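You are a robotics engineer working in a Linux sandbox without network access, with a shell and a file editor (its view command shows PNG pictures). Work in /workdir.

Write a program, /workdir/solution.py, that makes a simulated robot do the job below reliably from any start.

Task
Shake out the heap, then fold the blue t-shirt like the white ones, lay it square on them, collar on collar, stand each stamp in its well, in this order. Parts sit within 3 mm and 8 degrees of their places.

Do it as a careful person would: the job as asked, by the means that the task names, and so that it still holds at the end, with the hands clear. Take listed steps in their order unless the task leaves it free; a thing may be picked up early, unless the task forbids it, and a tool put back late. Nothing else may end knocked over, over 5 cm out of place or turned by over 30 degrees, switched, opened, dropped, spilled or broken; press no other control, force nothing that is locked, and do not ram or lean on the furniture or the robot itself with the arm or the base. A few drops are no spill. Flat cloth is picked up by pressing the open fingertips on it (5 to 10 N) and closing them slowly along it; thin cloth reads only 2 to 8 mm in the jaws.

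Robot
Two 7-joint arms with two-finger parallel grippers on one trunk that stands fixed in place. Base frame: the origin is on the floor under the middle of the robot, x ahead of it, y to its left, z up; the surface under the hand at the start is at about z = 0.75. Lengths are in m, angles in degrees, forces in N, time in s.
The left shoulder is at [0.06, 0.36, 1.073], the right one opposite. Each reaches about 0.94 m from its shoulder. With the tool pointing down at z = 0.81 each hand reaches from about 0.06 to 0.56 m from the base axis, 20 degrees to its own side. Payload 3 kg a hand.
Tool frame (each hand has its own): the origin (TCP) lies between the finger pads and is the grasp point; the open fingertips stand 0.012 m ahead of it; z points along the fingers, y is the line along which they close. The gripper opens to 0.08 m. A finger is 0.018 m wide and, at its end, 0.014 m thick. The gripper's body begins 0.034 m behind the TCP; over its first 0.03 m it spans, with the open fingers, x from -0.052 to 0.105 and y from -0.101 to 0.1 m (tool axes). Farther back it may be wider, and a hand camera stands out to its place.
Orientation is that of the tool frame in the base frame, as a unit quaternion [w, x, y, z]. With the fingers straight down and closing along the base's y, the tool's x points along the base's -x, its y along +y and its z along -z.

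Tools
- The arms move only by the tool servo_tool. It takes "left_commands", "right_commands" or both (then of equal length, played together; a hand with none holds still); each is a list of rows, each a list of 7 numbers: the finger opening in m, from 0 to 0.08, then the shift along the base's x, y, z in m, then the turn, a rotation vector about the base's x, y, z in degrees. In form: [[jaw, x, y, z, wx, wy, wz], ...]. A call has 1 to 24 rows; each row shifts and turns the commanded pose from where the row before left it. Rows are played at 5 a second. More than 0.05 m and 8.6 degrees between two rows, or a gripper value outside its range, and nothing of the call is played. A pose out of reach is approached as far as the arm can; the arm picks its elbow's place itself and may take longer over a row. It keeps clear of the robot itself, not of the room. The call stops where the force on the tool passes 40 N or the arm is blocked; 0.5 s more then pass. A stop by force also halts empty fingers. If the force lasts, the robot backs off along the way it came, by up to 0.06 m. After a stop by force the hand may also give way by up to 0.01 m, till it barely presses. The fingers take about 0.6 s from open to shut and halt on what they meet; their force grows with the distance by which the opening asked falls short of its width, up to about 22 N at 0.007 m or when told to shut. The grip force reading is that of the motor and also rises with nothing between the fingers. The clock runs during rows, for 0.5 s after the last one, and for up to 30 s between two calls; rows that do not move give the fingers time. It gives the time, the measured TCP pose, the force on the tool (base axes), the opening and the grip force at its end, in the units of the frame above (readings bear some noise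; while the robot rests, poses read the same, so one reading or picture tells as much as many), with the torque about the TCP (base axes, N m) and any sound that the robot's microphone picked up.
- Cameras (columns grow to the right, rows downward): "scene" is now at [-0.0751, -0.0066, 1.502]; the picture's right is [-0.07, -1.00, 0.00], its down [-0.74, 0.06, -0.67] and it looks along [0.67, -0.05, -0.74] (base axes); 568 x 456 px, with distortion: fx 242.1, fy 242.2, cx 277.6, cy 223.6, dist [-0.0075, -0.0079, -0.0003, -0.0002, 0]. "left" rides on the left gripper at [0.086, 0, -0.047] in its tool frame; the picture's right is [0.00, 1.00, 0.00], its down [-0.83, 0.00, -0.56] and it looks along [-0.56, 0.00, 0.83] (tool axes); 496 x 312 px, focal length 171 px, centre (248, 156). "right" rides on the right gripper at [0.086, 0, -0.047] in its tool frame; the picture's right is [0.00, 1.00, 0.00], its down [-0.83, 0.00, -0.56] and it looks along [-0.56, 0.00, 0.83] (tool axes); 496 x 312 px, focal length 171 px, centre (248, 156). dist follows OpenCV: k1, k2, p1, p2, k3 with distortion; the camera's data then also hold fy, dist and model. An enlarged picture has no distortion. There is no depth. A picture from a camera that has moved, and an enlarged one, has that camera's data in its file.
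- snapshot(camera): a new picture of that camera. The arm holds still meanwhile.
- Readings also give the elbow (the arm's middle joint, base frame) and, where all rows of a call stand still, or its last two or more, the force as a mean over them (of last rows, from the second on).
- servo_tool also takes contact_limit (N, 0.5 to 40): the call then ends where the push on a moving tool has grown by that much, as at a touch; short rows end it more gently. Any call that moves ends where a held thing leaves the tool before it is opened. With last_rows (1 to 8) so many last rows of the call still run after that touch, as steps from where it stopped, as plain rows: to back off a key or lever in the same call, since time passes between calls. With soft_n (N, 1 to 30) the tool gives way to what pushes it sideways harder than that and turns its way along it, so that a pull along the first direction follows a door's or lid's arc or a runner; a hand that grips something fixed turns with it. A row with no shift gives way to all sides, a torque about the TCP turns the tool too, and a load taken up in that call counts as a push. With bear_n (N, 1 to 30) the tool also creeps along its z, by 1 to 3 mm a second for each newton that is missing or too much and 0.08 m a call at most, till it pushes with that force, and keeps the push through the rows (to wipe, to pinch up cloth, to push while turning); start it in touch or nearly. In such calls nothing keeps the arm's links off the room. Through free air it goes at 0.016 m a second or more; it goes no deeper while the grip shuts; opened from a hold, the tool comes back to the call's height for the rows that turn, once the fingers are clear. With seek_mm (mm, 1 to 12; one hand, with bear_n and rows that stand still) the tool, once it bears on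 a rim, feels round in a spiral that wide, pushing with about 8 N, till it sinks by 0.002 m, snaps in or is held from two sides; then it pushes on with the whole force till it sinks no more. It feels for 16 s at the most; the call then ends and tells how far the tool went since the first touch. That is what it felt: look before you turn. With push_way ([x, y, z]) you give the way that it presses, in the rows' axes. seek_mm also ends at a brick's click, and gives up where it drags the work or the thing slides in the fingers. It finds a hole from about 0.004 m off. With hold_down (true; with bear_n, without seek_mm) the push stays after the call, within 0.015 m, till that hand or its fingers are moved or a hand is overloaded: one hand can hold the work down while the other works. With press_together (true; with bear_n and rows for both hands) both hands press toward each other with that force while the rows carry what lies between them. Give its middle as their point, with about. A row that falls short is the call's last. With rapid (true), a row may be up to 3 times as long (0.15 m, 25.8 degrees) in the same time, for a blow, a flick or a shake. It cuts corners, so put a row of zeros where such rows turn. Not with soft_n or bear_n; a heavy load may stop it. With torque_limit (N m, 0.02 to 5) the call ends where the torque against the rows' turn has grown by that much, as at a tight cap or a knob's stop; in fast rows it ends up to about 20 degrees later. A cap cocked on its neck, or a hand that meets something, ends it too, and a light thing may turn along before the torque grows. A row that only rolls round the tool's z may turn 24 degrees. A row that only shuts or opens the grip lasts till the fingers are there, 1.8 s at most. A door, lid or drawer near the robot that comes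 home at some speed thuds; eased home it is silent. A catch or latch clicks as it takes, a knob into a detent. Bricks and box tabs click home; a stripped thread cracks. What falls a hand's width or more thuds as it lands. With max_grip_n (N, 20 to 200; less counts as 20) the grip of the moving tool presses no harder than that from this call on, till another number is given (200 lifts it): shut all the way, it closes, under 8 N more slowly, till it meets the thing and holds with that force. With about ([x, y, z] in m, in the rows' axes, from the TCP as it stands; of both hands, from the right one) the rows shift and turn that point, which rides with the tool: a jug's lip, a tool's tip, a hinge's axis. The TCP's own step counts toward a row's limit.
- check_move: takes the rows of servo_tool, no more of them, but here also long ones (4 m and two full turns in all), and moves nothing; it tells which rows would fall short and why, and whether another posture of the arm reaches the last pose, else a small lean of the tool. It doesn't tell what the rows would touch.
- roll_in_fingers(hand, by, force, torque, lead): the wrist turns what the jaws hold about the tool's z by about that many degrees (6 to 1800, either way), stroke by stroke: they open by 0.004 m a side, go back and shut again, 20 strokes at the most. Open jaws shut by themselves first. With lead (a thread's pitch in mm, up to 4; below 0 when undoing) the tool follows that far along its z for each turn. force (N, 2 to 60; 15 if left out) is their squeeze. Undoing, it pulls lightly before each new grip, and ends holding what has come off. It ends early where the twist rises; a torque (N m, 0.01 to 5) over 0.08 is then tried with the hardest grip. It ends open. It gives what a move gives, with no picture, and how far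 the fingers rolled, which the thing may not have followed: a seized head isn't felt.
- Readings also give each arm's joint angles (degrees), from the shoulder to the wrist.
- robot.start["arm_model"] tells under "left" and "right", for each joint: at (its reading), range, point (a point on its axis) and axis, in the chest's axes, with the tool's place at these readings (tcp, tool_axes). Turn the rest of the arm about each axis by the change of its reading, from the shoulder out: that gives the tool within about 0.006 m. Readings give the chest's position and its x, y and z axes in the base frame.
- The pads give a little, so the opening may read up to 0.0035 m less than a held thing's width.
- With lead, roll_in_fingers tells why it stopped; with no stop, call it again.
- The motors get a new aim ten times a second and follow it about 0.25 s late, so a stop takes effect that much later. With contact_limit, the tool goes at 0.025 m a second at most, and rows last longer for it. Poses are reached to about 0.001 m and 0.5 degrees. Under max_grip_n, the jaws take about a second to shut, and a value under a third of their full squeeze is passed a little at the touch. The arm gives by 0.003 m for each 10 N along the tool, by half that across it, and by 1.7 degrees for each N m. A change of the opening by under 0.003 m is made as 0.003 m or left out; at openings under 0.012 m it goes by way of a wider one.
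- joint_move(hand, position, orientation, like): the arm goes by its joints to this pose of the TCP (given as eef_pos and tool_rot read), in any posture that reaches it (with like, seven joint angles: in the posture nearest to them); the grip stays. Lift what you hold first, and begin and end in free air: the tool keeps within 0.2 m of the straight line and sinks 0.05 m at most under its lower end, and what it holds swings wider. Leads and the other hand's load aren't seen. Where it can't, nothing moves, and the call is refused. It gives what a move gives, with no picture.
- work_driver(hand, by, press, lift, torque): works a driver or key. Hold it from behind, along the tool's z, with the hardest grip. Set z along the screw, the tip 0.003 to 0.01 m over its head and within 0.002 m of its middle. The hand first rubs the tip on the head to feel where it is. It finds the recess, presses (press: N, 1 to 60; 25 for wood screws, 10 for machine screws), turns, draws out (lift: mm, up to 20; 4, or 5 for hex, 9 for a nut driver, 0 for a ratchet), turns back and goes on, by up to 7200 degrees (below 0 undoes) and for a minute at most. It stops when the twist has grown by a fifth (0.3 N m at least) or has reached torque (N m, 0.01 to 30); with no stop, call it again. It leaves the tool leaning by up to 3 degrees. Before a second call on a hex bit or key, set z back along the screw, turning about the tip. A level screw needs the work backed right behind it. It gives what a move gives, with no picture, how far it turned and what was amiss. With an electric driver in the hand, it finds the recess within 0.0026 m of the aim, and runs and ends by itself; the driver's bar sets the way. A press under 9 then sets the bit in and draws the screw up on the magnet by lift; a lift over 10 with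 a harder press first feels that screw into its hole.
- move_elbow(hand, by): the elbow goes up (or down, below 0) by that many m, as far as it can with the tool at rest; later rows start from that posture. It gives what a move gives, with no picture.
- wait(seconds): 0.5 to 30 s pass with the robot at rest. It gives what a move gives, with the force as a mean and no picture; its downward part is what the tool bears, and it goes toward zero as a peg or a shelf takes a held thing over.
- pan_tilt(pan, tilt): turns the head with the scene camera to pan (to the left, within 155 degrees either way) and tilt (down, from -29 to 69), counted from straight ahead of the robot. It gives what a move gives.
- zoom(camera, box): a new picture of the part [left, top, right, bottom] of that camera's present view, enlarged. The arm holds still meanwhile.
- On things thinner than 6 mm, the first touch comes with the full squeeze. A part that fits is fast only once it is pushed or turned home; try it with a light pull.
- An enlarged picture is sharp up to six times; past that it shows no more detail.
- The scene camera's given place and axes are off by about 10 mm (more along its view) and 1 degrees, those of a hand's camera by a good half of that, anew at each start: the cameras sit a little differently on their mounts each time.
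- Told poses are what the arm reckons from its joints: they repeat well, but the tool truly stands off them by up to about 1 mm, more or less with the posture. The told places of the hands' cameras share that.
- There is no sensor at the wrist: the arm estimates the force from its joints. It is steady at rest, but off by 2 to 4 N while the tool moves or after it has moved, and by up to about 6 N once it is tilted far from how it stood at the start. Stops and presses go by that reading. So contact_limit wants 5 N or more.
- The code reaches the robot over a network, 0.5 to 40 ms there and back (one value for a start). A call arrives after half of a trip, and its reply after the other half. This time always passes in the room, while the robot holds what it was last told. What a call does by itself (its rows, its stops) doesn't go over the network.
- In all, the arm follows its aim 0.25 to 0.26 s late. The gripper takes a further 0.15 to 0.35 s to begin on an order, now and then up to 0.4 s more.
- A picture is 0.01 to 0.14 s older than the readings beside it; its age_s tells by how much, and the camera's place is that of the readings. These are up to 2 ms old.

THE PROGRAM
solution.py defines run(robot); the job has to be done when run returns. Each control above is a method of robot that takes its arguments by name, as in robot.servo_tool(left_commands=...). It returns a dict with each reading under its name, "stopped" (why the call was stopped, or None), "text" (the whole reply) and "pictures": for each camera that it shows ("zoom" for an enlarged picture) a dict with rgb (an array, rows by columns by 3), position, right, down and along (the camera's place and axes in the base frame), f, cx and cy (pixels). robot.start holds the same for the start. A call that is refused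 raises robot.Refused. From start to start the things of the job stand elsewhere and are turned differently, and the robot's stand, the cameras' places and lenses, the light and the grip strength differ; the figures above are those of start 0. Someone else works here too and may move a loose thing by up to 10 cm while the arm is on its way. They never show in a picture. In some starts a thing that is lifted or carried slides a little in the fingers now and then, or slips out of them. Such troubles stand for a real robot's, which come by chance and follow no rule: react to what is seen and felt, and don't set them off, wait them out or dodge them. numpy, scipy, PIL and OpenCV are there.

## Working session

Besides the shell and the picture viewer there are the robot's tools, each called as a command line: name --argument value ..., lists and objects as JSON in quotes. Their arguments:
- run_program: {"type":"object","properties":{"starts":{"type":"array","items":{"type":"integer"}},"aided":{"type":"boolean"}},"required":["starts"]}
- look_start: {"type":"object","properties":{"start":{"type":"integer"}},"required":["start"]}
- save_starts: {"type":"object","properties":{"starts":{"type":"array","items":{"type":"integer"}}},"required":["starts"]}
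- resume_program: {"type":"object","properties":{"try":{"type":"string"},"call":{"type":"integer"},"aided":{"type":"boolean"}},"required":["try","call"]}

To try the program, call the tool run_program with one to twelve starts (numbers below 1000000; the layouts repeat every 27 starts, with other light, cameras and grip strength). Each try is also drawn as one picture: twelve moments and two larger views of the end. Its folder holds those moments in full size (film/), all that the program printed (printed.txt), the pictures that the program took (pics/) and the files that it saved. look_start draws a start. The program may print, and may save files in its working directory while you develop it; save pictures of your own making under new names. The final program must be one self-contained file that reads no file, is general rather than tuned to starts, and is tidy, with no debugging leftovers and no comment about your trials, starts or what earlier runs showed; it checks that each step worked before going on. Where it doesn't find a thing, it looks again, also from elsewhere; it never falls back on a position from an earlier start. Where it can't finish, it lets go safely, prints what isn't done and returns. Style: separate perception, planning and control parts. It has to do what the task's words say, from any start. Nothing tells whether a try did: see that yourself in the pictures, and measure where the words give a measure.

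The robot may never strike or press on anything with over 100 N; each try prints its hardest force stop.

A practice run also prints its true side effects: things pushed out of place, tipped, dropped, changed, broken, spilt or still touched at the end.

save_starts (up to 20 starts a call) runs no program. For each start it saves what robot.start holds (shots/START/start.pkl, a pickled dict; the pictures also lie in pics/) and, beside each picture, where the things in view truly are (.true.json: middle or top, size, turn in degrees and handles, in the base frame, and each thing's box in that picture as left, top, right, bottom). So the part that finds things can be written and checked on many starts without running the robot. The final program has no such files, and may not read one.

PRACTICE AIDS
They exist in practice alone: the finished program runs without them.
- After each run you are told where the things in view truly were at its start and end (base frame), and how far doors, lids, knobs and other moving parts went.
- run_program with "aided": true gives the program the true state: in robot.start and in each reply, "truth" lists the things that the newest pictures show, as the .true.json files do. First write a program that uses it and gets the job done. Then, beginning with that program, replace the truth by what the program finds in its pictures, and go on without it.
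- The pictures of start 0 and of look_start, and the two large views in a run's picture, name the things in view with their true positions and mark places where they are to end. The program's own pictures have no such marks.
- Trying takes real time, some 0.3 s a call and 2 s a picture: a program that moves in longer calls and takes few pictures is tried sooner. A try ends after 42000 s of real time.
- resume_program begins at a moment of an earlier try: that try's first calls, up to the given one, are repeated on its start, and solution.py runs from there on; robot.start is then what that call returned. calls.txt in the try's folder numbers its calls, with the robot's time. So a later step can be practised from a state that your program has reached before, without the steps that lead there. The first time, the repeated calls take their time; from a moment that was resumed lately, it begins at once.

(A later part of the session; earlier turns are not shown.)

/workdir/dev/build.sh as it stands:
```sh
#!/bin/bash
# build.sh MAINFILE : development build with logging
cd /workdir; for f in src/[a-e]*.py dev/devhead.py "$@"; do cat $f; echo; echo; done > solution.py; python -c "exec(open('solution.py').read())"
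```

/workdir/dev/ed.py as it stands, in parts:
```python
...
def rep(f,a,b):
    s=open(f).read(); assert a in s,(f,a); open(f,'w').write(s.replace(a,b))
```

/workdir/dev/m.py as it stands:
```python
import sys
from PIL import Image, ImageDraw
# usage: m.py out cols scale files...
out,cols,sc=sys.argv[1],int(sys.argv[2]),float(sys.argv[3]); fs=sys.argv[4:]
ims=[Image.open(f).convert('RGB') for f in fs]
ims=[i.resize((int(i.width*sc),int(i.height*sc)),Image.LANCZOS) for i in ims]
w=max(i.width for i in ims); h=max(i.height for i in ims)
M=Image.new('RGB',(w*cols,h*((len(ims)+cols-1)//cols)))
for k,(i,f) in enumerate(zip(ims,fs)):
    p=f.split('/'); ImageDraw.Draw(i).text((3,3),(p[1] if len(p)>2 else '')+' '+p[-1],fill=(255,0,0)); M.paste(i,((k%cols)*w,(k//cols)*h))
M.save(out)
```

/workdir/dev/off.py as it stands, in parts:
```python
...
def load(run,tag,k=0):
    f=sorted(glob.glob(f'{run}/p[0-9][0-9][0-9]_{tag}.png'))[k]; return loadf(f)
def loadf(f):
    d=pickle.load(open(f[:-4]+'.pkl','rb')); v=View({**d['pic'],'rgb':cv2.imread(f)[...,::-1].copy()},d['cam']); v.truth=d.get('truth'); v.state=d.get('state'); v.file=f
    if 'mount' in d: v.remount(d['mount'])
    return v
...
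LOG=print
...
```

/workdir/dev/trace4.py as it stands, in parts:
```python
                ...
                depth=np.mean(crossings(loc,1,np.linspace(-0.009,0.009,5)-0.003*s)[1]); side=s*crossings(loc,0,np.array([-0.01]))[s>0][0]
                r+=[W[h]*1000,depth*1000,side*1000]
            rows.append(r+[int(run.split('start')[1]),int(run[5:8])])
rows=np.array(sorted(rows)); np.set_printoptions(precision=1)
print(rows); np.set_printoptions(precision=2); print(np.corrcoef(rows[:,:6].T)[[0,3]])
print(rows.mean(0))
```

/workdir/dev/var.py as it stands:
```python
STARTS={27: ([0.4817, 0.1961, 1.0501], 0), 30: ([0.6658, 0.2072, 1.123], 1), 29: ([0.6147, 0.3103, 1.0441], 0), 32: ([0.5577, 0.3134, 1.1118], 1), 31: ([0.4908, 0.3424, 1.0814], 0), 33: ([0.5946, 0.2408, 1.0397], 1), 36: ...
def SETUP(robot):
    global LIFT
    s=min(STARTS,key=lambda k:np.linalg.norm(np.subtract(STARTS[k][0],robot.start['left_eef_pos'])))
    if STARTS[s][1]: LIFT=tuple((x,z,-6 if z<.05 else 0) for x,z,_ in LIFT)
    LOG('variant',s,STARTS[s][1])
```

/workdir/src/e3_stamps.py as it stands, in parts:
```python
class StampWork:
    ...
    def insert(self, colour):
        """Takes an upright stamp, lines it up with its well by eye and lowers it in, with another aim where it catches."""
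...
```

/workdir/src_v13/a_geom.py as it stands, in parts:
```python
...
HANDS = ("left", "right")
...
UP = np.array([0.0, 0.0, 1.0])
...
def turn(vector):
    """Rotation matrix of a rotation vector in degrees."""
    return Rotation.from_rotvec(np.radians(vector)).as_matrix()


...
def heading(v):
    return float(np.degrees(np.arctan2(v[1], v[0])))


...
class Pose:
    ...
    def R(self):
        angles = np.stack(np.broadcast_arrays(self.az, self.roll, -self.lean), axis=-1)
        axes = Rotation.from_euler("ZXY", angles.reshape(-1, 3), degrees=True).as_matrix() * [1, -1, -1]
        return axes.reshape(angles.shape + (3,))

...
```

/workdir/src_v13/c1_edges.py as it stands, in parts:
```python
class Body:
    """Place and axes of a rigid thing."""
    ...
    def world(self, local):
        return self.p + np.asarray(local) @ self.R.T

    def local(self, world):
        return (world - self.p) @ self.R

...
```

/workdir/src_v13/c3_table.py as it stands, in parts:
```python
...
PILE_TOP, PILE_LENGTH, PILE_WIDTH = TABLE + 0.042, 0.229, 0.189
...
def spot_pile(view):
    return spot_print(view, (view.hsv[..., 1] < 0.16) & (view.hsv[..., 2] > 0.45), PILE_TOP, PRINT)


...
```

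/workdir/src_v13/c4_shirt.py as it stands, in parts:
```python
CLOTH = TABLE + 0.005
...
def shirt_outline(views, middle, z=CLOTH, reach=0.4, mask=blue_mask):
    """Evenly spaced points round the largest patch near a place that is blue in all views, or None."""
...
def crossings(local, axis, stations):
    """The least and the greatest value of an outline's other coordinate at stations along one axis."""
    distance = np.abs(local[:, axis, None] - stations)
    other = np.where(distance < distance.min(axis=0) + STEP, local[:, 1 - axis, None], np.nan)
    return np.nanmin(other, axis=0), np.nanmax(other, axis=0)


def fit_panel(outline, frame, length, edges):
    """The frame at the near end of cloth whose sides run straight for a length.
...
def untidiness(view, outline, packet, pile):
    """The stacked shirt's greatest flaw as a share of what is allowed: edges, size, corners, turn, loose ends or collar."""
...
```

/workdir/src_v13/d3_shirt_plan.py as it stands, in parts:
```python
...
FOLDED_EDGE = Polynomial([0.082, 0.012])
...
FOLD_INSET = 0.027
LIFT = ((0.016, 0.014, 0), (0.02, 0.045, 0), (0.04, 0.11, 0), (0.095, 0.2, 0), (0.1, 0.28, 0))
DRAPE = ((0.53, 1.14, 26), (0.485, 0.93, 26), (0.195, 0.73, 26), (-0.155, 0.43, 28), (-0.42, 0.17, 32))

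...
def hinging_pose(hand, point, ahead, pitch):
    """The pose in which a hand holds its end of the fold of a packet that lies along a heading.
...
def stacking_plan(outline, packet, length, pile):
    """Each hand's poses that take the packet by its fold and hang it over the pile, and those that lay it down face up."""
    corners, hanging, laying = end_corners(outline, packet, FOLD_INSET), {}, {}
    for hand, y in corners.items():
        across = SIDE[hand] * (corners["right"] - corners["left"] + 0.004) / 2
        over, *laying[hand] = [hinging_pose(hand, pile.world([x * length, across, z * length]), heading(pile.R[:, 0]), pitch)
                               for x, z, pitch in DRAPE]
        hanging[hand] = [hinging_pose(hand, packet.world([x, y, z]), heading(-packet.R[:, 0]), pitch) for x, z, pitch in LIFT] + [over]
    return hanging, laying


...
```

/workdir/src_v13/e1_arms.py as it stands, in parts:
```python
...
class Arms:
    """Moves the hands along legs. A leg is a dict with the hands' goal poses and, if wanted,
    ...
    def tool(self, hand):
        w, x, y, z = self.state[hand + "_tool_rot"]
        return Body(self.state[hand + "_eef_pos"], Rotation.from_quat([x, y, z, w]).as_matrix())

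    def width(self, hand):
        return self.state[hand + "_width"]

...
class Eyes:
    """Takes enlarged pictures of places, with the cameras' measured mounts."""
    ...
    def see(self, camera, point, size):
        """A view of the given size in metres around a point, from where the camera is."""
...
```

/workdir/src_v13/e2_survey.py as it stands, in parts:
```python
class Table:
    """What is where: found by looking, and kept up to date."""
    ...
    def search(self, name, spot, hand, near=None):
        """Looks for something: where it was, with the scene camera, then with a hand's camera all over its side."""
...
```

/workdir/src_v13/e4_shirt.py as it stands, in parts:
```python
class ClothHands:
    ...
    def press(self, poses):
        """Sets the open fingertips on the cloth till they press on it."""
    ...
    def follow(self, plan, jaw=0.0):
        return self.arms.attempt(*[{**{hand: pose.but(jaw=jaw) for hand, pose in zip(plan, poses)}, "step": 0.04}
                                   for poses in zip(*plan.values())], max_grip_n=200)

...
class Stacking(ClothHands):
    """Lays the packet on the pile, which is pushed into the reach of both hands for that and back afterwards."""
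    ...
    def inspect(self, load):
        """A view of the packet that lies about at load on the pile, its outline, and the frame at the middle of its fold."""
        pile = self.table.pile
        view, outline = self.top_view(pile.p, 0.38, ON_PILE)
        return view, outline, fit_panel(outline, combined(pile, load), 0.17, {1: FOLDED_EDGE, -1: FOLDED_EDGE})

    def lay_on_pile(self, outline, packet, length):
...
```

```bash
cd /workdir && cat src/e1_arms.py
```

```text
class Trouble(Exception):
    """A step did not go as planned."""


class Arms:
    """Moves the hands along legs. A leg is a dict with the hands' goal poses and, if wanted,
    step (m a row), spin (degrees a row) and rows (the least number of rows)."""

    def __init__(self, robot):
        self.robot, self.state = robot, dict(robot.start)
        self.pose = {}
        for hand in HANDS:
            tool = self.tool(hand)
            self.pose[hand] = Pose(tool.p, wrist_middle(hand, tool.p), jaw=min(0.08, self.width(hand))).fitted(tool.p, tool.R)

    def tool(self, hand):
        w, x, y, z = self.state[hand + "_tool_rot"]
        return Body(self.state[hand + "_eef_pos"], Rotation.from_quat([x, y, z, w]).as_matrix())

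    def width(self, hand):
        return self.state[hand + "_width"]

    def force(self, hand):
        return np.array(self.state[hand + "_wrist_force"])

    def call(self, name, **arguments):
        try:
            reply = getattr(self.robot, name)(**arguments)
        except self.robot.Refused as refusal:
            raise Trouble(f"the robot refused {name}: {refusal}") from refusal
        self.state.update({key: value for key, value in reply.items() if key != "pictures"})
        return reply

    def commands(self, path):
        rows, before = {hand + "_commands": [] for hand in path[0]}, dict(self.pose)
        for poses in path:
            for hand, pose in poses.items():
                step = (pose.jaw, *(pose.p - before[hand].p), *turn_vector(pose.R @ before[hand].R.T))
                rows[hand + "_commands"].append([float(value) for value in step])
            before.update(poses)
        return rows

    def can(self, *legs):
        """Whether the robot expects to follow these legs in full."""
        path = sample_legs(self.pose, [{**leg, "step": 0.5, "spin": 60, "rows": 1} for leg in legs])
        try:
            text = self.call("check_move", **self.commands(path[:24]))["text"]
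        except Trouble:
            return False
        if "would fall short" in text: LOG("   check:", text[:200])  #D
        return "would fall short" not in text

    def miss(self, poses):
        """How far the hands are from poses; a degree counts as 2.8 mm."""
        return max(max(np.linalg.norm(self.tool(hand).p - pose.p), 0.0028 * np.linalg.norm(turn_vector(self.tool(hand).R @ pose.R.T)))
                   for hand, pose in poses.items())

    def attempt(self, *legs, **options):
        """Plays the legs, going on where a row falls a little short; False if the robot was stopped or missed the end."""
        path = sample_legs(self.pose, legs)
        while path:
            part, path = path[:24], path[24:]
            rows = self.commands(part)
            table = np.concatenate(list(rows.values()))
            if np.linalg.norm(table[:, 1:4], axis=1).max() > 0.0499 or np.linalg.norm(table[:, 4:], axis=1).max() > 8.55:
                rows["rapid"] = True
            stopped = self.call("servo_tool", **rows, **options)["stopped"]
            self.pose.update(part[-1])
            if stopped or self.miss(part[-1]) > 0.014:
                row = np.argmin([self.miss(poses) for poses in part])
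                LOG("   !!", row, len(part), round(self.miss(part[row]), 3), str(stopped)[:80], TEXT(self.state)[:150], STATE(self))  #D
                self.pose.update({hand: pose.fitted(self.tool(hand).p, self.tool(hand).R) for hand, pose in part[row].items()})
                if stopped or row == len(part) - 1 or self.miss(part[row]) > 0.03:
                    return False
                path = part[row + 1:] + path
        return True

    def run(self, *legs, **options):
        if not self.attempt(*legs, **options):
            raise Trouble("a hand could not follow its path")

    def way_to(self, goals):
        """Legs through free air to the goals, if possible such that the robot expects to follow them."""
        ways = travel_ways(self.pose, goals)
        return next((way for way in ways if len(ways) == 1 or self.can(*way)), ways[0])

    def travel(self, still=0, **goals):
        self.run(*self.way_to(goals), *[goals] * still)

    def settle(self, hand, goal):
        """Brings the measured pose to the goal more closely than one move does."""
        for _ in range(2):
            tool, aim = self.tool(hand), self.pose[hand]
            miss, twist = goal.p - tool.p, goal.R @ tool.R.T
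            if np.linalg.norm(miss * [1, 1, 0.3]) > 0.0005 or np.linalg.norm(turn_vector(twist)) > 0.7:
                self.run({hand: aim.fitted(aim.p + miss, twist @ aim.R), "rows": 2, "step": 0.008})

    def lift_elbow(self, hand):
        sag = arm_joints(hand, self.pose[hand])[0][2] - self.state[hand + "_elbow"][2]
        if sag > 0.04:
            self.call("move_elbow", hand=hand, by=float(sag))
            LOG("   elbow", hand, round(sag, 3), STATE(self))  #D

    def swing(self, hand, pose):
        """Takes an empty hand by its joints to a pose and the arm to its plain posture; False if the robot finds no way."""
        with suppress(Trouble):
            stopped = self.call("joint_move", hand=hand, like=[float(angle) for angle in plain_posture(hand, pose)], position=pose.p.tolist(),
                                orientation=np.roll(Rotation.from_matrix(pose.R).as_quat(), 1).tolist())["stopped"]
            LOG("   swing", hand, stopped, np.round(self.state[hand + "_joint angles"]), round(self.miss({hand: pose}), 4))  #D
            pose = pose.but(jaw=self.pose[hand].jaw)
            self.pose[hand] = pose.fitted(self.tool(hand).p, self.tool(hand).R) if stopped else pose
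            return not stopped
        LOG("   no swing", hand)  #D
        return False

    def unwind(self, hand):
        """Turns an upper arm or a forearm back that has wound up toward its stops; the hand must be empty."""
        joints, pose = self.state[hand + "_joint angles"], self.pose[hand]
        if abs(joints[2]) > (35 if joints[1] < 5 else 50) or abs(joints[4]) > 90:
            LOG("   unwind", hand, np.round(joints), pose.p.round(2))  #D
            if pose.p[2] < SWING_HEIGHT:
                self.attempt({hand: pose.but(z=SWING_HEIGHT)})
            self.swing(hand, self.pose[hand])

    def untangle(self, hands):
        """Parks empty hands that are stuck at a joint's stop or in each other's way."""
        def freed(hand):
            goal = parking_pose(hand, self.pose[hand])
            return self.swing(hand, goal) or self.attempt({hand: goal})

        return all([freed(hand) for hand in [hand for hand in hands if not freed(hand)]])

    def let_go(self):
        """Puts down whatever the hands hold, opens them and raises them."""
        for hand in HANDS:
            pose = self.pose[hand]
            if pose.jaw < 0.002 and pose.p[2] > TABLE + 0.07 and self.width(hand) > 0.001:
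                self.attempt({hand: pose.but(z=TABLE + 0.12 if pose.p[2] > TABLE + 0.12 else None)})
                self.attempt({hand: self.pose[hand].but(z=TABLE + 0.04)}, contact_limit=6)
        raised = []
        for hand in HANDS:
            opened = self.pose[hand].but(jaw=max(self.pose[hand].jaw, 0.04))
            raised.append(self.attempt({hand: opened}, {hand: opened.but(z=max(opened.p[2], SWING_HEIGHT))}))
        if not all(raised):
            self.untangle(HANDS)

    @contextmanager
    def recovering(self):
        """Frees the hands after a step that went wrong, so that it can be tried again."""
        try:
            yield
        except Trouble as trouble:
            LOG("TROUBLE", trouble)  #D
            self.let_go()

    def park(self, *hands):
        goals = {hand: parking_pose(hand, self.pose[hand]) for hand in hands}
        if goals := {hand: goal for hand, goal in goals.items() if np.linalg.norm(goal.p - self.pose[hand].p) > 0.01}:
            if not self.attempt(*self.way_to(goals)) and not self.untangle(goals):
                raise Trouble("a hand could not be parked")
            for hand in goals:
                self.unwind(hand)
                self.lift_elbow(hand)


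class Eyes:
    """Takes enlarged pictures of places, with the cameras' measured mounts."""

    def __init__(self, arms):
        self.arms = arms
        self.mounts = {camera: np.zeros(6) for camera in (*HANDS, "scene")}
        self.whole = {camera: View(arms.call("snapshot", camera=camera)["pictures"][camera], camera)
                      for camera in self.mounts}
        self.in_tool = {hand: relative(arms.tool(hand), Body(*self.whole[hand].told)) for hand in HANDS}

    def see(self, camera, point, size):
        """A view of the given size in metres around a point, from where the camera is."""
        whole = self.whole[camera]
        if camera in HANDS:
            place = combined(self.arms.tool(camera), self.in_tool[camera])
            whole.told = (place.p, place.R)
        whole.remount(self.mounts[camera])
        full = np.array(whole.rgb.shape[1::-1])
        half = full * np.clip(size * whole.scale(point) / full[1], 1 / 6, 1) / 2
        middle = np.clip(whole.pixels(point), half, full - half)
        box = [int(round(value)) for value in (*(middle - half), *(middle + half))]
        picture = self.arms.call("zoom", camera=camera, box=box)["pictures"]["zoom"]
        KEEP(self, camera, picture)  #D
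        return View(picture, camera, self.mounts[camera])

    def look(self, hand, point, size, height, side=0.0, az=None, lean=12.0):
        """Brings a hand's camera over a point and takes a view of it."""
        arms, other = self.arms, other_hand(hand)
        if abs(arms.state[hand + "_joint angles"][4]) > 90:
            arms.unwind(hand)
        wish = Pose(point, arms.pose[hand].az if az is None else az, lean)
        other_arm = arm_balls(other, arms.pose[other])[0] + [0, 0, 0, 0.05]
        for pose in viewing_poses(hand, point, height, side, wish, 1 if az is None else 3, other_arm)[:30:3]:
            if arms.can(*travel_legs(arms.pose, {hand: pose})):
                arms.travel(still=1, **{hand: pose})
                return self.see(hand, point, size)
        raise Trouble("no view from the hand's camera can be reached")
```

```bash
cd /workdir && sed -e 's/r+=\[W\[h\]\*1000,depth\*1000,side\*1000\]/r+=[W[h]*1000,depth*1000,side*1000,P[h][1],P[h][0][2]*1000-750]/' -e 's/rows\[:,:6\].T)\[\[0,3\]\]/rows[:,:10].T)[[0,5]]/' dev/trace4.py > dev/trace5.py && python dev/trace5.py runs/023_start* runs/025_start* runs/027_start* runs/030_start* 2>&1 | tail -60 | cut -c1-120
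```

```text
[[ 2.8  9.7 28.2  6.4 21.9  5.9 19.1 29.7  6.5 21.4 44.  30. ]
 [ 2.8 15.2 19.6  4.8 21.8  3.5 11.1 20.1  5.4 21.  26.  23. ]
 [ 2.9 12.5 25.8  4.2 22.1  6.1 18.6 27.7  5.1 21.5 48.  27. ]
 [ 2.9 13.  24.5  5.2 21.2  5.8 15.4 27.9  5.4 21.1 51.  30. ]
 [ 3.2 11.7 27.2 10.  23.1  7.5 18.7 26.3  6.7 19.9 48.  30. ]
 [ 3.5 15.2 27.4  5.7 21.6  6.7 17.4 27.1  7.5 20.9 48.  30. ]
 [ 3.8  7.6 27.6  7.7 21.9  6.5 16.6 27.4  6.7 21.8 37.  27. ]
 [ 3.9  8.1 28.5  5.5 22.5  6.2 18.3 28.6  4.9 21.5 43.  30. ]
 [ 4.  10.8 23.5  4.8 21.9  6.1 15.6 27.2  8.2 21.7 60.  30. ]
 [ 4.  11.8 26.9  5.8 20.7  6.3 17.6 28.   5.7 21.2 58.  30. ]
 [ 4.  17.7 26.8  6.1 21.4  3.4  7.5 26.7  6.8 21.   4.  23. ]
 [ 4.2 14.2 28.6  5.8 22.9  6.5 16.1 26.1  6.7 20.8 18.  23. ]
 [ 4.2 15.5 28.2  7.2 22.6  6.6 19.  28.2  8.9 20.8 49.  30. ]
 [ 4.3 12.6 18.8  5.9 21.4  6.  14.4 21.7  4.4 20.9 13.  23. ]
 [ 4.5 11.5 27.5  6.6 22.   7.8 19.7 25.6  5.4 21.8 34.  27. ]
 [ 4.6 10.5 26.   5.5 22.   7.  16.1 26.9  5.2 21.4 53.  27. ]
 [ 4.8 12.6 27.7  6.1 21.9  6.3 17.7 25.7  4.3 21.1 36.  25. ]
 [ 4.9 11.5 25.2  8.  21.6  6.7 15.8 27.6  5.9 22.1 28.  27. ]
 [ 5.  14.4 26.1  4.8 22.1  7.3 17.  26.4  5.8 21.2 27.  25. ]
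 [ 5.1 11.5 24.3  4.3 22.1  6.  17.  27.9  7.6 21.4 45.  30. ]
 [ 5.1 14.7 28.1  5.  22.4  6.6 12.3 28.   4.5 21.3 11.  23. ]
 [ 5.1 16.1 27.   4.9 22.7  5.8  9.5 28.2  7.9 20.9  9.  23. ]
 [ 5.2 16.9 27.2  6.9 22.   5.5 15.7 28.3  4.6 21.7 28.  27. ]
 [ 5.3 11.3 26.9  5.4 22.2  5.6 14.9 27.8  7.2 21.3 35.  27. ]
 [ 5.3 14.9 25.8  5.  22.1  4.8 16.6 26.8  8.5 21.9 44.  30. ]
 [ 5.5 12.4 26.6  8.5 20.4  6.5 15.6 27.1  6.2 20.9 58.  30. ]
 [ 5.5 13.2 27.9  4.3 22.3  5.9 14.8 28.   7.2 21.5 39.  30. ]
 [ 5.5 15.1 28.7  5.3 22.7  7.  19.1 28.5  4.9 21.7 52.  30. ]
 [ 5.5 15.4 29.3  4.3 21.4  6.1 14.6 27.6  6.3 22.1 48.  27. ]
 [ 5.6 18.8 27.8  5.1 22.8  5.3 14.9 26.9  5.3 21.6 44.  30. ]
 [ 5.7 11.2 27.5  6.7 21.8  6.2 16.5 28.4  6.  22.5 40.  27. ]
 [ 5.7 14.1 26.1  7.2 21.4  7.1 20.7 27.   4.7 21.7 42.  27. ]
 [ 5.7 14.2 26.9  4.4 22.5  5.7 15.6 27.3  5.4 20.5 31.  25. ]
 [ 5.8 15.6 27.   7.3 21.2  3.4  9.2 29.   8.7 22.6 16.  25. ]
 [ 5.9 14.3 26.4  5.6 22.2  5.3 14.8 27.5  6.2 21.9 46.  30. ]
 [ 5.9 17.  18.9  4.4 20.   4.7  6.2 21.1  4.7 21.6  6.  23. ]
 [ 6.  10.8 25.9  5.1 21.8  6.3 17.  27.9  4.5 21.4 38.  27. ]
 [ 6.  14.7 26.2  6.1 21.2  6.2 17.6 27.   6.1 20.9 41.  27. ]
 [ 6.1 16.6 28.1  6.6 22.   5.7 12.5 25.9  5.  20.6  8.  23. ]
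 [ 6.1 18.6 26.1  6.3 21.2  6.1 11.2 27.2  4.2 21.1 48.  27. ]
 [ 6.2 11.6 28.6  6.4 21.6  7.1 16.1 28.3  6.6 21.7 14.  23. ]
 [ 6.2 14.8 27.2  5.7 22.3  6.1 11.7 28.1  4.5 20.5 29.  25. ]
 [ 6.2 14.8 27.1  5.4 22.   5.7 13.9 28.7  6.8 21.3 43.  30. ]
 [ 6.4 14.2 25.3  4.9 22.5  6.4 16.8 24.6  5.8 19.9 25.  25. ]
 [ 6.4 15.4 26.3  5.4 19.   6.4 19.8 26.   5.6 18.  30.  25. ]
 [ 6.5 14.  26.9  6.7 22.2  6.2 18.8 27.5  5.4 20.6 50.  30. ]
 [ 6.5 14.9 27.5  8.4 22.4  6.  15.4 27.7  4.2 21.6  1.  23. ]
 [ 6.6 15.1 28.4  5.3 21.8  7.  16.5 29.4  6.2 21.7 34.  27. ]
 [ 6.8 13.4 27.7  7.3 19.9  6.4 12.7 26.6  4.7 18.2 30.  25. ]
 [ 7.  16.5 27.9  5.9 19.3  5.5 10.4 28.7  4.1 19.6 20.  25. ]
 [ 7.2 25.3 19.6  5.3 20.6  4.8  6.1 20.2  5.5 20.2 16.  23. ]
 [ 7.4 14.6 28.1  4.2 20.   6.1 14.2 28.   5.1 19.2 32.  25. ]]
[[ 1.    0.45  0.11 -0.07 -0.36 -0.01 -0.28  0.04 -0.26 -0.28]
 [-0.01 -0.44  0.39  0.23  0.18  1.    0.69  0.29 -0.16 -0.09]]
[ 5.22 14.   26.41  5.88 21.7   6.03 15.2  26.97  5.88 21.09 34.19 26.75]
```

```bash
cd /workdir && cat dev/devhead.py | head -50; for s in 48 44 43 51 58 60; do echo == $s; grep -A4 " pile \[" runs/030_start$s/log.txt | grep -v pushed | cut -c1-150 | head -6; done; ls runs | grep -v "^0[0-9][0-9]_start" | head; ls -d runs/024* runs/026*
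```

```text
import time,pickle,sys,traceback
T0=time.time(); KEPT=[0]; TRUTH={}; CLOCK=[0]
def LOG(*a):
    with open('log.txt','a') as f: print(f'{CLOCK[0]:.0f}/{time.time()-T0:.0f}',*a,file=f)
def TEXT(s): return ' '.join(l for l in s.get('text','').split('\n') if not l.startswith(('left_','right_','time','chest','head','stopped')))[:260]
def STATE(A):
    L=A.state; return ' | '.join(f"{h[0]} {np.round(L[h+'_eef_pos'],3).tolist()} w={L[h+'_width']} F={L[h+'_wrist_force']} q={np.round(L[h+'_joint angles']).astype(int).tolist()}" for h in HANDS)
def KEEP(eyes,cam,pic):
    f=sys._getframe(2)
    while f.f_code.co_name in('look','see','<listcomp>','<lambda>','overviews','top_view'): f=f.f_back
    KEPT[0]+=1; st=eyes.arms.state; n=f'p{KEPT[0]:03d}_{f.f_code.co_name}'; CLOCK[0]=st['time_s']
    for t in st.get('truth') or []:
        if t['name']!='folded white t-shirt' or t['centre'][2]>0.77: TRUTH[t['name']]=t
    cv2.imwrite(n+'.png',pic['rgb'][...,::-1])
    pickle.dump(dict(cam=cam,mount=eyes.mounts[cam],pic={k:v for k,v in pic.items() if k!='rgb'},state={k:v for k,v in st.items() if k not in('pictures','text','truth','arm_model')},truth=dict(TRUTH)),open(n+'.pkl','wb'))
NAME={'red':'round stamp','green':'square stamp','orange':'triangular stamp','purple':'hexagonal stamp','yellow':'oval stamp'}
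def TRUE(A,c,b):
    t=TRUTH.get(NAME[c]); return f'p{KEPT[0]} '+(f"true err {((b.world([0,0,.0255])-t['centre'])*1000).round(1)} tilt {t['tilt']}" if t else '')
def NEAR(p):
    t=TRUTH.get('blue t-shirt')
    if not t: return ''
    d=np.linalg.norm(np.array(t['own_corners'])[:,:2]-p[:2],axis=1); return f'corner {d.argmin()} at {d.min()*1000:.0f}'
== 48
396/3578   pile [ 0.474 -0.612  0.792] 18 9.3
407/3589   pile [ 0.437 -0.463  0.792] 14 0.2
413/3617     press {'l': ([0.5479, -0.0751, 0.7731], 10.0), 'r': ([0.5405, -0.1994, 0.7704], 3.9)}
414/3627     press {'r': ([0.5405, -0.1996, 0.7704], 4.0)}
414/3637     press {'r': ([0.5407, -0.1997, 0.7699], 6.7)}
416/3662     pinched {'l': 0.0032, 'r': 0.0075}
== 44
303/2325   pile [ 0.533 -0.509  0.792] 21 4.6
314/2339   pile [ 0.501 -0.388  0.792] 12 0.2
320/2386     press {'l': ([0.5458, -0.0692, 0.7719], 6.4), 'r': ([0.5427, -0.2042, 0.7714], 6.5)}
322/2438     pinched {'l': 0.0028, 'r': 0.0059}
326/2536     again {'l': 0.0031}
341/2837   neat [[0, 8], [0, 19]] w 195 turn 1.2 collar -21 [0.75 1.06 0.52 0.15 0.73 1.1  0.85] 0.83
== 43
343/2498   pile [ 0.681 -0.457  0.792] 28 7.3
355/2514   pile [ 0.624 -0.292  0.792] 13 0.3
360/2570     press {'l': ([0.6278, -0.005, 0.7725], 5.5), 'r': ([0.6239, -0.1356, 0.7715], 4.9)}
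362/2629     pinched {'l': 0.0039, 'r': 0.0062}
366/2739     again {'l': 0.0041}
382/3021   neat [[-1, 0], [-5, 14]] w 179 turn 2.4 collar 0 [0.57 0.57 0.46 0.3  0.95 0.41 0.  ] 0.832
== 51
309/2491   pile [ 0.598 -0.62   0.792] 29 13.6
314/2495    unwind right [ -4.  58. -52.  68.  46.  88.   8.] [ 0.65 -0.74  0.93]
316/2497    swing right None [-36.  44.   2.  71.   5.  77.  25.] 0.0006
323/2509   pile [ 0.514 -0.425  0.792] 21 0.8
329/2560     press {'l': ([0.5542, -0.1115, 0.7718], 3.2), 'r': ([0.56, -0.2498, 0.7711], 5.4)}
329/2582     press {'l': ([0.5545, -0.1116, 0.7712], 5.2)}
== 58
327/2646   pile [ 0.583 -0.42   0.792] 10 2.6
337/2660   pile [ 0.565 -0.336  0.792] 9 0.1
344/2722     press {'l': ([0.5809, -0.0032, 0.7707], 5.8), 'r': ([0.5782, -0.1252, 0.7712], 5.7)}
345/2754     pinched {'l': 0.004, 'r': 0.0063}
360/3046   neat [[-3, -1], [-3, 27]] w 188 turn 3.7 collar -3 [1.07 1.04 0.54 0.46 0.84 0.76 0.11] 0.831
362/3047    unwind right [-79. -41. 102. 130.  18.  50. -87.] [ 0.54 -0.21  0.93]
== 60
327/2766   pile [ 0.606 -0.518  0.792] 23 7.8
339/2782   pile [ 0.564 -0.338  0.792] 7 0.0
346/2855     press {'l': ([0.6076, -0.0164, 0.7719], 4.8), 'r': ([0.6027, -0.1567, 0.7717], 8.2)}
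348/2916     pinched {'l': 0.004, 'r': 0.0061}
364/3182   neat [[0, 6], [-5, 11]] w 181 turn 0.9 collar 4 [0.46 0.7  0.5  0.11 0.84 0.03 0.16] 0.829
runs/024_start0
runs/024_start1
runs/026_start0
runs/026_start1
```

```bash
cd /workdir && cat src/e2_survey.py; cat dev/callof.py; head -c 1500 dev/mkbench.py; tail -n 5 runs/030_start44/calls.txt | cut -c1-200
```

```text
class Table:
    """What is where: found by looking, and kept up to date."""

    def __init__(self, arms, eyes):
        self.arms, self.eyes = arms, eyes
        self.holder = self.pile = self.edge = self.board = None
        self.stamps, self.seated = {}, set()

    def search(self, name, spot, hand, near=None):
        """Looks for something: where it was, with the scene camera, then with a hand's camera all over its side."""
        if near is not None and (found := spot(self.eyes.look(hand, near, 0.5, 0.34))) is not None:
            return found
        side = SIDE[hand]
        for x, y in ((0.65, 0.2 if side > 0 else -0.5), (0.6, 0.0 if side > 0 else -0.3)):
            if (found := spot(self.eyes.see("scene", np.array([x, y, TABLE]), 0.55))) is not None:
                return found
        for x, y in product((0.6, 0.75, 0.45), (0.2, 0.4, 0.0) if side > 0 else (-0.5, -0.3, -0.7)):
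            with suppress(Trouble):
                if (found := spot(self.eyes.look(hand, np.array([x, y, TABLE]), 0.5, 0.34))) is not None:
                    return found
        raise Trouble(f"the {name} was not found")

    def measure_mount(self, hand, marks, body, sight):
        """Views a marked body from several sides and works out how the hand's camera sits; returns the body."""
        level, ahead, sign = body.p[2], heading(body.p - SHOULDER[hand]), SIDE[hand]
        for _ in range(3):
            sightings = []
            for az, lean, height, side in ((260, 12, 0.26, -20), (180, -8, 0.2, 28), (95, 0, 0.2, -28), (85, 36, 0.18, 25),
                                           (15, 36, 0.2, -10)):
                view = self.eyes.look(hand, body.p, 0.3, height, sign * side, ahead + sign * az, lean)
                if (seen := sight(view)) is not None:
                    body = seen[0]
                    sightings.append((view, seen[1]))
            if len(sightings) >= 4:
                mount, body, miss = calibrate(on_floor(marks), body, level, sightings)
                LOG("mount", hand, len(sightings), (mount[:3] * 1000).round(1), mount[3:].round(2), body.p.round(4), turn_vector(body.R).round(1), round(miss, 2))  #D
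                if miss < 2.5:
                    self.eyes.mounts[hand] = mount
                    return body
        raise Trouble(f"the {hand} camera could not be calibrated")

    def survey(self):
        self.arms.park(*HANDS)
        self.pile = self.measure_mount("right", PRINT, self.search("white pile", spot_pile, "right")[0], spot_pile)
        self.pile = Body(at_height(self.pile.p, PILE_TOP), turn(heading(self.pile.R[:, 0]) * UP))
        self.arms.park("right")
        self.holder = self.measure_mount("left", WELLS, self.search("stamp holder", spot_holder, "left"), sight_holder)
        for back in (0.18, 0.26, 0.12):
            view = self.eyes.look("left", at_height(self.holder.p - [back, 0.08, 0], TABLE), 1.0, 0.36, az=160)
            self.edge = find_table_edge(view, self.holder.p[1] + np.linspace(-0.25, 0.1, 30))
            if self.edge is not None:
                self.board = find_board(view, self.holder, self.edge)
                LOG("edge", self.edge, "board", *self.board[::-1])  #D
                return
        raise Trouble("the table's edge was not found")

    def find_pile(self):
        """Measures the pile's place anew, from right above it."""
        for _ in range(3):
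            if seen := spot_pile(self.eyes.look("right", self.pile.p, 0.4, 0.3)):
                self.pile = seen[0]
                return
            self.arms.park("right")
            self.pile = self.search("white pile", spot_pile, "right")[0]
        raise Trouble("the white pile could not be measured")

    def check_holder(self):
        """Measures the holder's pose anew and sees which stamps stand in their wells."""
        for again in range(3):
            if again:
                self.holder = self.search("stamp holder", lambda view: spot_holder(view, self.seated), "left", self.holder.p)
            views = [self.eyes.look("left", self.holder.p, 0.22, 0.21, side) for side in (-18, 18)]
            standing = [well_poses(colour, self.holder, -WELL_DEPTH)[0] for colour in self.seated]
            holder, share = fit_holder(views, self.holder, standing)
            LOG("  holder", holder.p.round(4), turn_vector(holder.R).round(1), round(share, 2))  #D
            if share > 0.55:
                break
        else:
            raise Trouble("the stamp holder could not be measured")
        self.holder = holder
        for colour in sorted(self.seated):
            self.stamps[colour] = well_poses(colour, holder, -WELL_DEPTH)[0]
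            stamp, share = refit_stamp(colour, views, self.stamps[colour], holder)
            LOG("    seated?", colour, round(share, 2), ((relative(holder, stamp).p - at_height(WELLS[colour], 0)) * 1000).round(1), round(relative(holder, stamp).tilt))  #D
            if share < 0.6 or not is_seated(colour, stamp, holder):
                self.seated.remove(colour)

    def inspect_stamp(self, colour, near):
        """The stamp's pose from close views around a place, or None."""
        for az in (None, 20):
            views = [self.eyes.look("left", near, 0.15, 0.19, side, az) for side in (-24, 24)]
            heads = find_knobs(colour, views, near, 0.12)
            if not heads:
                return None
            stamp, share = fit_stamp(colour, views, heads, self.holder)
            LOG("  inspect", colour, stamp.p.round(4), round(stamp.tilt), round(share, 2), TRUE(self.arms, colour, stamp))  #D
            if share > 0.52:
                return stamp
            near = at_height(heads[0], TABLE + 0.025)
        return None

    def overviews(self, middle):
        return [self.eyes.look("left", at_height(middle, TABLE), 0.45, 0.34, side, az=90) for side in (-16, 16)]

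    def find_stamp(self, colour, views=None):
        """Looks for a stamp where it was last, then in overviews of ever more of the table."""
        last = self.stamps.get(colour)
        stamp = last and self.inspect_stamp(colour, last.world(HEAD / 2))
        board = np.array([self.edge + 0.16, self.board[1] + 0.09, TABLE])
        middles = [last.p] if last else [board]
        middles += [board + [x, y, 0] for x, y in product((0, 0.2), (0, -0.2, 0.2))]
        while stamp is None and middles:
            middle = middles.pop(0)
            with suppress(Trouble):
                views = views or self.overviews(middle)
                heads = find_knobs(colour, views, middle, 0.32)
                for head in heads[:1] + [head for head in heads if np.linalg.norm(head - heads[0]) > 0.07]:
                    stamp = stamp or self.inspect_stamp(colour, at_height(head, TABLE + 0.025))
            views = None
        if stamp is None:
            self.stamps.pop(colour, None)
            raise Trouble(f"the {colour} stamp was not found")
        self.stamps[colour] = stamp
        return stamp

    def obstacles(self, but=None):
        pile = np.c_[pile_outline(self.pile) - 0.015 * UP, np.full(len(pile_outline(self.pile)), 0.015)]
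        return np.vstack([stamp_balls(stamp for colour, stamp in self.stamps.items() if colour != but),
                          holder_balls(self.holder), pile])
import sys,glob
# usage: callof.py RUNDIR picture_number...  -> call number of that picture's zoom (+ the calls before it)
L=[l.split() for l in open('runs/'+sys.argv[1]+'/calls.txt')]; Z=[i for i,l in enumerate(L) if l[3]=='zoom'][-len(glob.glob('runs/'+sys.argv[1]+'/p*.pkl')):]
for n in sys.argv[2:]:
    i=Z[int(n)-1]; print(sys.argv[1],'p'+n,' | '.join(f'{l[0]} {l[1]} {l[3][:5]}' for l in L[max(0,i-4):i+1]))
import glob,pickle,re,sys
# writes dev/bench.py: restore(robot) for resumed, aided tries
M={}
for d in sorted(glob.glob('runs/0[1-9][0-9]_start*')):
    try: log=open(d+'/log.txt').read(); e=re.search(r'edge (\S+) board (\S+)',log)
    except Exception: continue
    if not e: continue
    m={}
    for f in sorted(glob.glob(d+'/p*.pkl'))[12:45]:
        k=pickle.load(open(f,'rb')); m[k['cam']]=k['mount'].round(5).tolist()
    M[int(d.split('start')[1])]=(m,round(float(e[1]),4),round(float(e[2]),4))
import numpy as np
K={s:(np.round(pickle.load(open(sorted(glob.glob(f'runs/0[1-9][0-9]_start{s}/p001_search.pkl'))[-1],'rb'))['state']['head pan, tilt'],2).tolist(),*M[s]) for s in map(int,sys.argv[1:])}
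open('dev/bench.py','w').write(f'BENCH={K!r}\n'+'''
class Late(Exception): pass
LIMIT=[1e9]
_call=Arms.call
def call(self,name,**k):
    if time.time()-T0>LIMIT[0]: raise Late()
    r=_call(self,name,**k); CLOCK[0]=self.state['time_s']; return r
Arms.call=call
def restore(robot):
    global T0
    arms=Arms(robot); eyes=Eyes(arms); t=Table(arms,eyes); r=arms.call('snapshot',camera='scene'); T0=time.time()
    sid=min(BENCH,key=lambda s:np.linalg.norm(np.subtract(BENCH[s][0],arms.state['head pan, tilt']))); _,m,t.edge,t.board_side=BENCH[sid]; t.sid=sid; t.board=np.array([t.edge+0.049,t.board_side])
    eyes.mounts.update({k:np.array(v) for k,v in m.items()})
    for h in HANDS:
        if arms.pose[h].jaw<0.012: arms.pose[h].jaw=0
    TRUTH.update(KNOWN[sid])
    for c,n in NAME.item854 1236.0 s check_move
855 1237.3 s servo_tool
856 1237.3 s zoom
857 1239.5 s servo_tool
858 1241.9 s joint_move
```

```bash
cd /workdir && cat > dev/t.py <<'EOF'
import sys; sys.path.insert(0,'dev'); from ed import *
f='src/d3_shirt_plan.py'
rep(f,'''LIFT = ((0.016, 0.014, 0), (0.02, 0.045, 0), (0.04, 0.11, 0), (0.095, 0.2, 0), (0.1, 0.28, 0))
''','''FOLD_DEPTH = 0.018
LIFT = ((0, 0.014, 0), (0.004, 0.045, 0), (0.024, 0.11, 0), (0.079, 0.2, 0), (0.084, 0.28, 0))
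''')
rep(f,'''        over, *laying[hand] = [hinging_pose(hand, pile.world([x * length, across, z * length]), heading(pile.R[:, 0]), pitch)
                               for x, z, pitch in DRAPE]
        hanging[hand] = [hinging_pose(hand, packet.world([x, y, z]), heading(-packet.R[:, 0]), pitch) for x, z, pitch in LIFT] + [over]
''','''        fold = np.clip(crossings(packet.local(outline), 1, y + np.linspace(-0.009, 0.009, 5))[0].mean(), -0.008, 0.01)
        pinch = fold + FOLD_DEPTH
        free = length + 0.015 - pinch
        over, *laying[hand] = [hinging_pose(hand, pile.world([length / 2 + (x - 0.5) * free, across, z * free]), heading(pile.R[:, 0]), pitch)
                               for x, z, pitch in DRAPE]
        hanging[hand] = [hinging_pose(hand, packet.world([pinch + x, y, z]), heading(-packet.R[:, 0]), pitch) for x, z, pitch in LIFT] + [over]
''')
EOF
cat dev/ed.py; python dev/t.py
cat > dev/mkstack.py <<'EOF'
# mkstack.py RUNDIR:k ... -> dev/stackdata.py ; prints the call to resume from
exec(open('dev/off.py').read())
D=[]
for a in sys.argv[1:]:
    run,k=a.split(':'); k=int(k); fs=sorted(glob.glob(run+'/p[0-9][0-9][0-9]_*.png')); log=open(run+'/log.txt').read()
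    i=[n for n,f in enumerate(fs) if f.endswith('lay_on_pile.png')][k]; j=max(n for n in range(i) if fs[n].endswith('fold_hem.png'))
    m=re.findall(r'packet \[(.*?)\] (\S+) (\S+)',log)[k]; p=np.array(m[0].split(),float); fr=Body(p,turn(float(m[1])*UP))
    o=shirt_outline([loadf(fs[j])],fr.world([0.1,0,0]),CLOTH); fr=fit_panel(o,fr,0.13,{1:FOLDED_EDGE,-1:FOLDED_EDGE})
    last=pickle.load(open(fs[i-1][:-4]+'.pkl','rb')); pile=spot_pile(loadf(fs[i-1]))[0]
    L=[l.split() for l in open(run+'/calls.txt')]; Z=[n for n,l in enumerate(L) if l[3]=='zoom'][-len(fs):]
    e=re.search(r'edge (\S+) board (\S+) (\S+)',log)
    D.append(dict(name=a,time=last['state']['time_s'],mount=last['mount'].tolist(),edge=float(e[1]),board=[float(e[3]),float(e[2])],outline=o.round(4).tolist(),fp=fr.p.tolist(),fh=heading(fr.R[:,0]),length=float(m[2]),pp=pile.p.tolist(),ph=heading(pile.R[:,0])))
    print(a,fs[i-1][-20:],'call',L[Z[i-1]][:2],D[-1]['time'],fr.p,p,pile.p)
open('dev/stackdata.py','w').write(f'STACKS={D!r}\n')
EOF
python dev/mkstack.py runs/030_start44:0 runs/030_start43:0 runs/030_start51:0 runs/030_start58:0 runs/030_start48:0
cat > dev/run_stack.py <<'EOF'
_call=Arms.call
def call(self,name,**k):
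    r=_call(self,name,**k); CLOCK[0]=self.state['time_s']; return r
Arms.call=call
def run(robot):
    try:
        arms=Arms(robot); d=min(STACKS,key=lambda d:abs(d['time']-arms.state['time_s'])); eyes=Eyes(arms); t=Table(arms,eyes)
        eyes.mounts['right']=np.array(d['mount']); t.edge=d['edge']; t.board=np.array(d['board']); t.pile=Body(d['pp'],turn(d['ph']*UP))
        s=Stacking(t); LOG(d['name'],VARIANT)
        s.lay_on_pile(np.array(d['outline']),Body(d['fp'],turn(d['fh']*UP)),d['length'])
        untidiness(*s.inspect(Body([-PILE_LENGTH / 2, 0, 0], np.eye(3))),t.pile)
    except Exception: LOG('CRASH',traceback.format_exc()[-900:])
EOF
echo 'VARIANT="depth 18 local"' > dev/var.py; bash dev/build.sh dev/stackdata.py dev/run_stack.py dev/var.py
```

```text
def sub(f,a,b,new):
    s=open(f).read(); i=s.index(a); j=s.index(b,i+1) if b else len(s); open(f,'w').write(s[:i]+new+s[j:])
def rep(f,a,b):
    s=open(f).read(); assert a in s,(f,a); open(f,'w').write(s.replace(a,b))
runs/030_start44:0 4/p051_find_pile.png call ['238', '313.5'] 313.5 [ 0.56  -0.138  0.755] [ 0.56  -0.138  0.755] [ 0.5008 -0.3876  0.792 ]
runs/030_start43:0 3/p055_find_pile.png call ['268', '354.7'] 354.7 [ 0.6413 -0.0719  0.755 ] [ 0.641 -0.072  0.755] [ 0.6244 -0.292   0.792 ]
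runs/030_start51:0 1/p055_find_pile.png call ['257', '323.1'] 323.1 [ 0.5726 -0.1813  0.755 ] [ 0.573 -0.181  0.755] [ 0.5144 -0.4249  0.792 ]
runs/030_start58:0 8/p056_find_pile.png call ['265', '337.2'] 337.2 [ 0.596  -0.0671  0.755 ] [ 0.596 -0.067  0.755] [ 0.5648 -0.3364  0.792 ]
runs/030_start48:0 8/p060_find_pile.png call ['297', '407.2'] 407.2 [ 0.5622 -0.1377  0.755 ] [ 0.562 -0.138  0.755] [ 0.437 -0.463  0.792]
```

resume_program --try "030_start44" --call 238 --aided true

```text
start 44: the program ran to its end; ended at 342 s after 19 calls; force stops 0; side effects: none; picture: runs/031_start44/film.png
truly, at the start (base frame, m): blue t-shirt middle [0.545, -0.238, 0.782], its own corners (two of the hem, then the upper outer ends) [[0.63, -0.224, 0.752], [0.554, -0.243, 0.751], [0.497, -0.14, 0.751], [0.602, -0.312, 0.751]], the middle of its top edge [0.455, -0.211, 0.752], 20% lying open; stamp holder middle [0.596, 0.126, 0.768], turned -90.0 degrees; round stamp middle [0.474, 0.217, 0.784], turned 178.0 degrees; square stamp middle [0.527, -0.025, 0.763], turned -163.0 degrees; triangular stamp middle [0.375, 0.131, 0.784], turned -135.0 degrees; hexagonal stamp middle [0.398, 0.283, 0.764], turned -154.0 degrees; oval stamp middle [0.412, -0.008, 0.762], turned 134.0 degrees; stamp board middle [0.526, 0.126, 0.754], turned -90.0 degrees; folded white t-shirt middle [0.531, -0.509, 0.781], turned -69.0 degrees; folded white t-shirt middle [0.533, -0.516, 0.76], turned -71.0 degrees
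truly, at the end (base frame, m): blue t-shirt middle [0.493, -0.394, 0.806], its own corners (two of the hem, then the upper outer ends) [[0.582, -0.335, 0.803], [0.581, -0.442, 0.8], [0.532, -0.447, 0.814], [0.517, -0.384, 0.806]], the middle of its top edge [0.608, -0.372, 0.793], 28% lying open; stamp holder middle [0.596, 0.126, 0.768], turned -90.0 degrees; round stamp middle [0.474, 0.217, 0.784], turned 178.0 degrees; square stamp middle [0.653, 0.287, 0.776], turned -150.0 degrees; triangular stamp middle [0.524, 0.272, 0.776], turned -120.0 degrees; hexagonal stamp middle [0.398, 0.283, 0.764], turned -154.0 degrees; oval stamp middle [0.597, 0.284, 0.776], turned 146.0 degrees; folded white t-shirt middle [0.5, -0.389, 0.781], turned -78.0 degrees; folded white t-shirt middle [0.502, -0.389, 0.76], turned -81.0 degrees
```

```bash
cd /workdir; cut -c1-200 runs/031_start44/log.txt; cat dev/var.py; grep -n "FOLD_DEPTH" src/d3_shirt_plan.py | cut -c1-120
```

```text
314/1554 runs/030_start44:0 depth 18 local
319/1573     press {'l': ([0.5386, -0.0691, 0.7718], 6.8), 'r': ([0.5459, -0.2064, 0.7712], 5.8)}
321/1593     pinched {'l': 0.0034, 'r': 0.0056}
325/1660     again {'l': 0.0056}
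342/1852   neat [[0, 14], [-2, -1]] w 179 turn -4.0 collar -8 [0.56 0.54 0.46 0.51 0.85 0.09 0.3 ] 0.829
VARIANT="depth 18 local"
7:FOLD_DEPTH = 0.018
229:        pinch = fold + FOLD_DEPTH
```

```bash
cd /workdir && cat > dev/var.py <<'EOF'
VARIANT="depth 18 local, pitch -9"
LIFT=((0,0.0125,-9),(0.004,0.045,-5))+LIFT[2:]
def only_pinch(self,outline,packet,length):
    hanging,laying=stacking_plan(outline,packet,length,self.table.pile)
    self.press({h:p[0] for h,p in hanging.items()}); pressed=dict(self.arms.pose)
    self.follow({h:[pressed[h],p[1]] for h,p in hanging.items()})
    LOG('pinched',{h[0]:self.arms.width(h) for h in HANDS},[round(pressed[h].roll) for h in HANDS])
    self.eyes.see('left',self.arms.tool('left').p,0.2)
    raise SystemError()
Stacking.lay_on_pile=only_pinch
EOF
sed -i "s/    except Exception: LOG('CRASH'/    except SystemError: pass\n    except Exception: LOG('CRASH'/" dev/run_stack.py
bash dev/build.sh dev/stackdata.py dev/run_stack.py dev/var.py; python dev/m.py v/a.png 2 1.6 runs/030_start44/p0{48,49}*.png $(ls runs/031_start44/p*lay_on_pile.png runs/031_start44/p*inspect.png) 2>&1 | tail -2; ls runs/030_start44/p04[5-9]*.png
```

```text
runs/030_start44/p045_hang_by_hem.png
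runs/030_start44/p046_lay_open.png
runs/030_start44/p047_fold_sides.png
runs/030_start44/p048_fold_sides.png
runs/030_start44/p049_fold_hem.png
```

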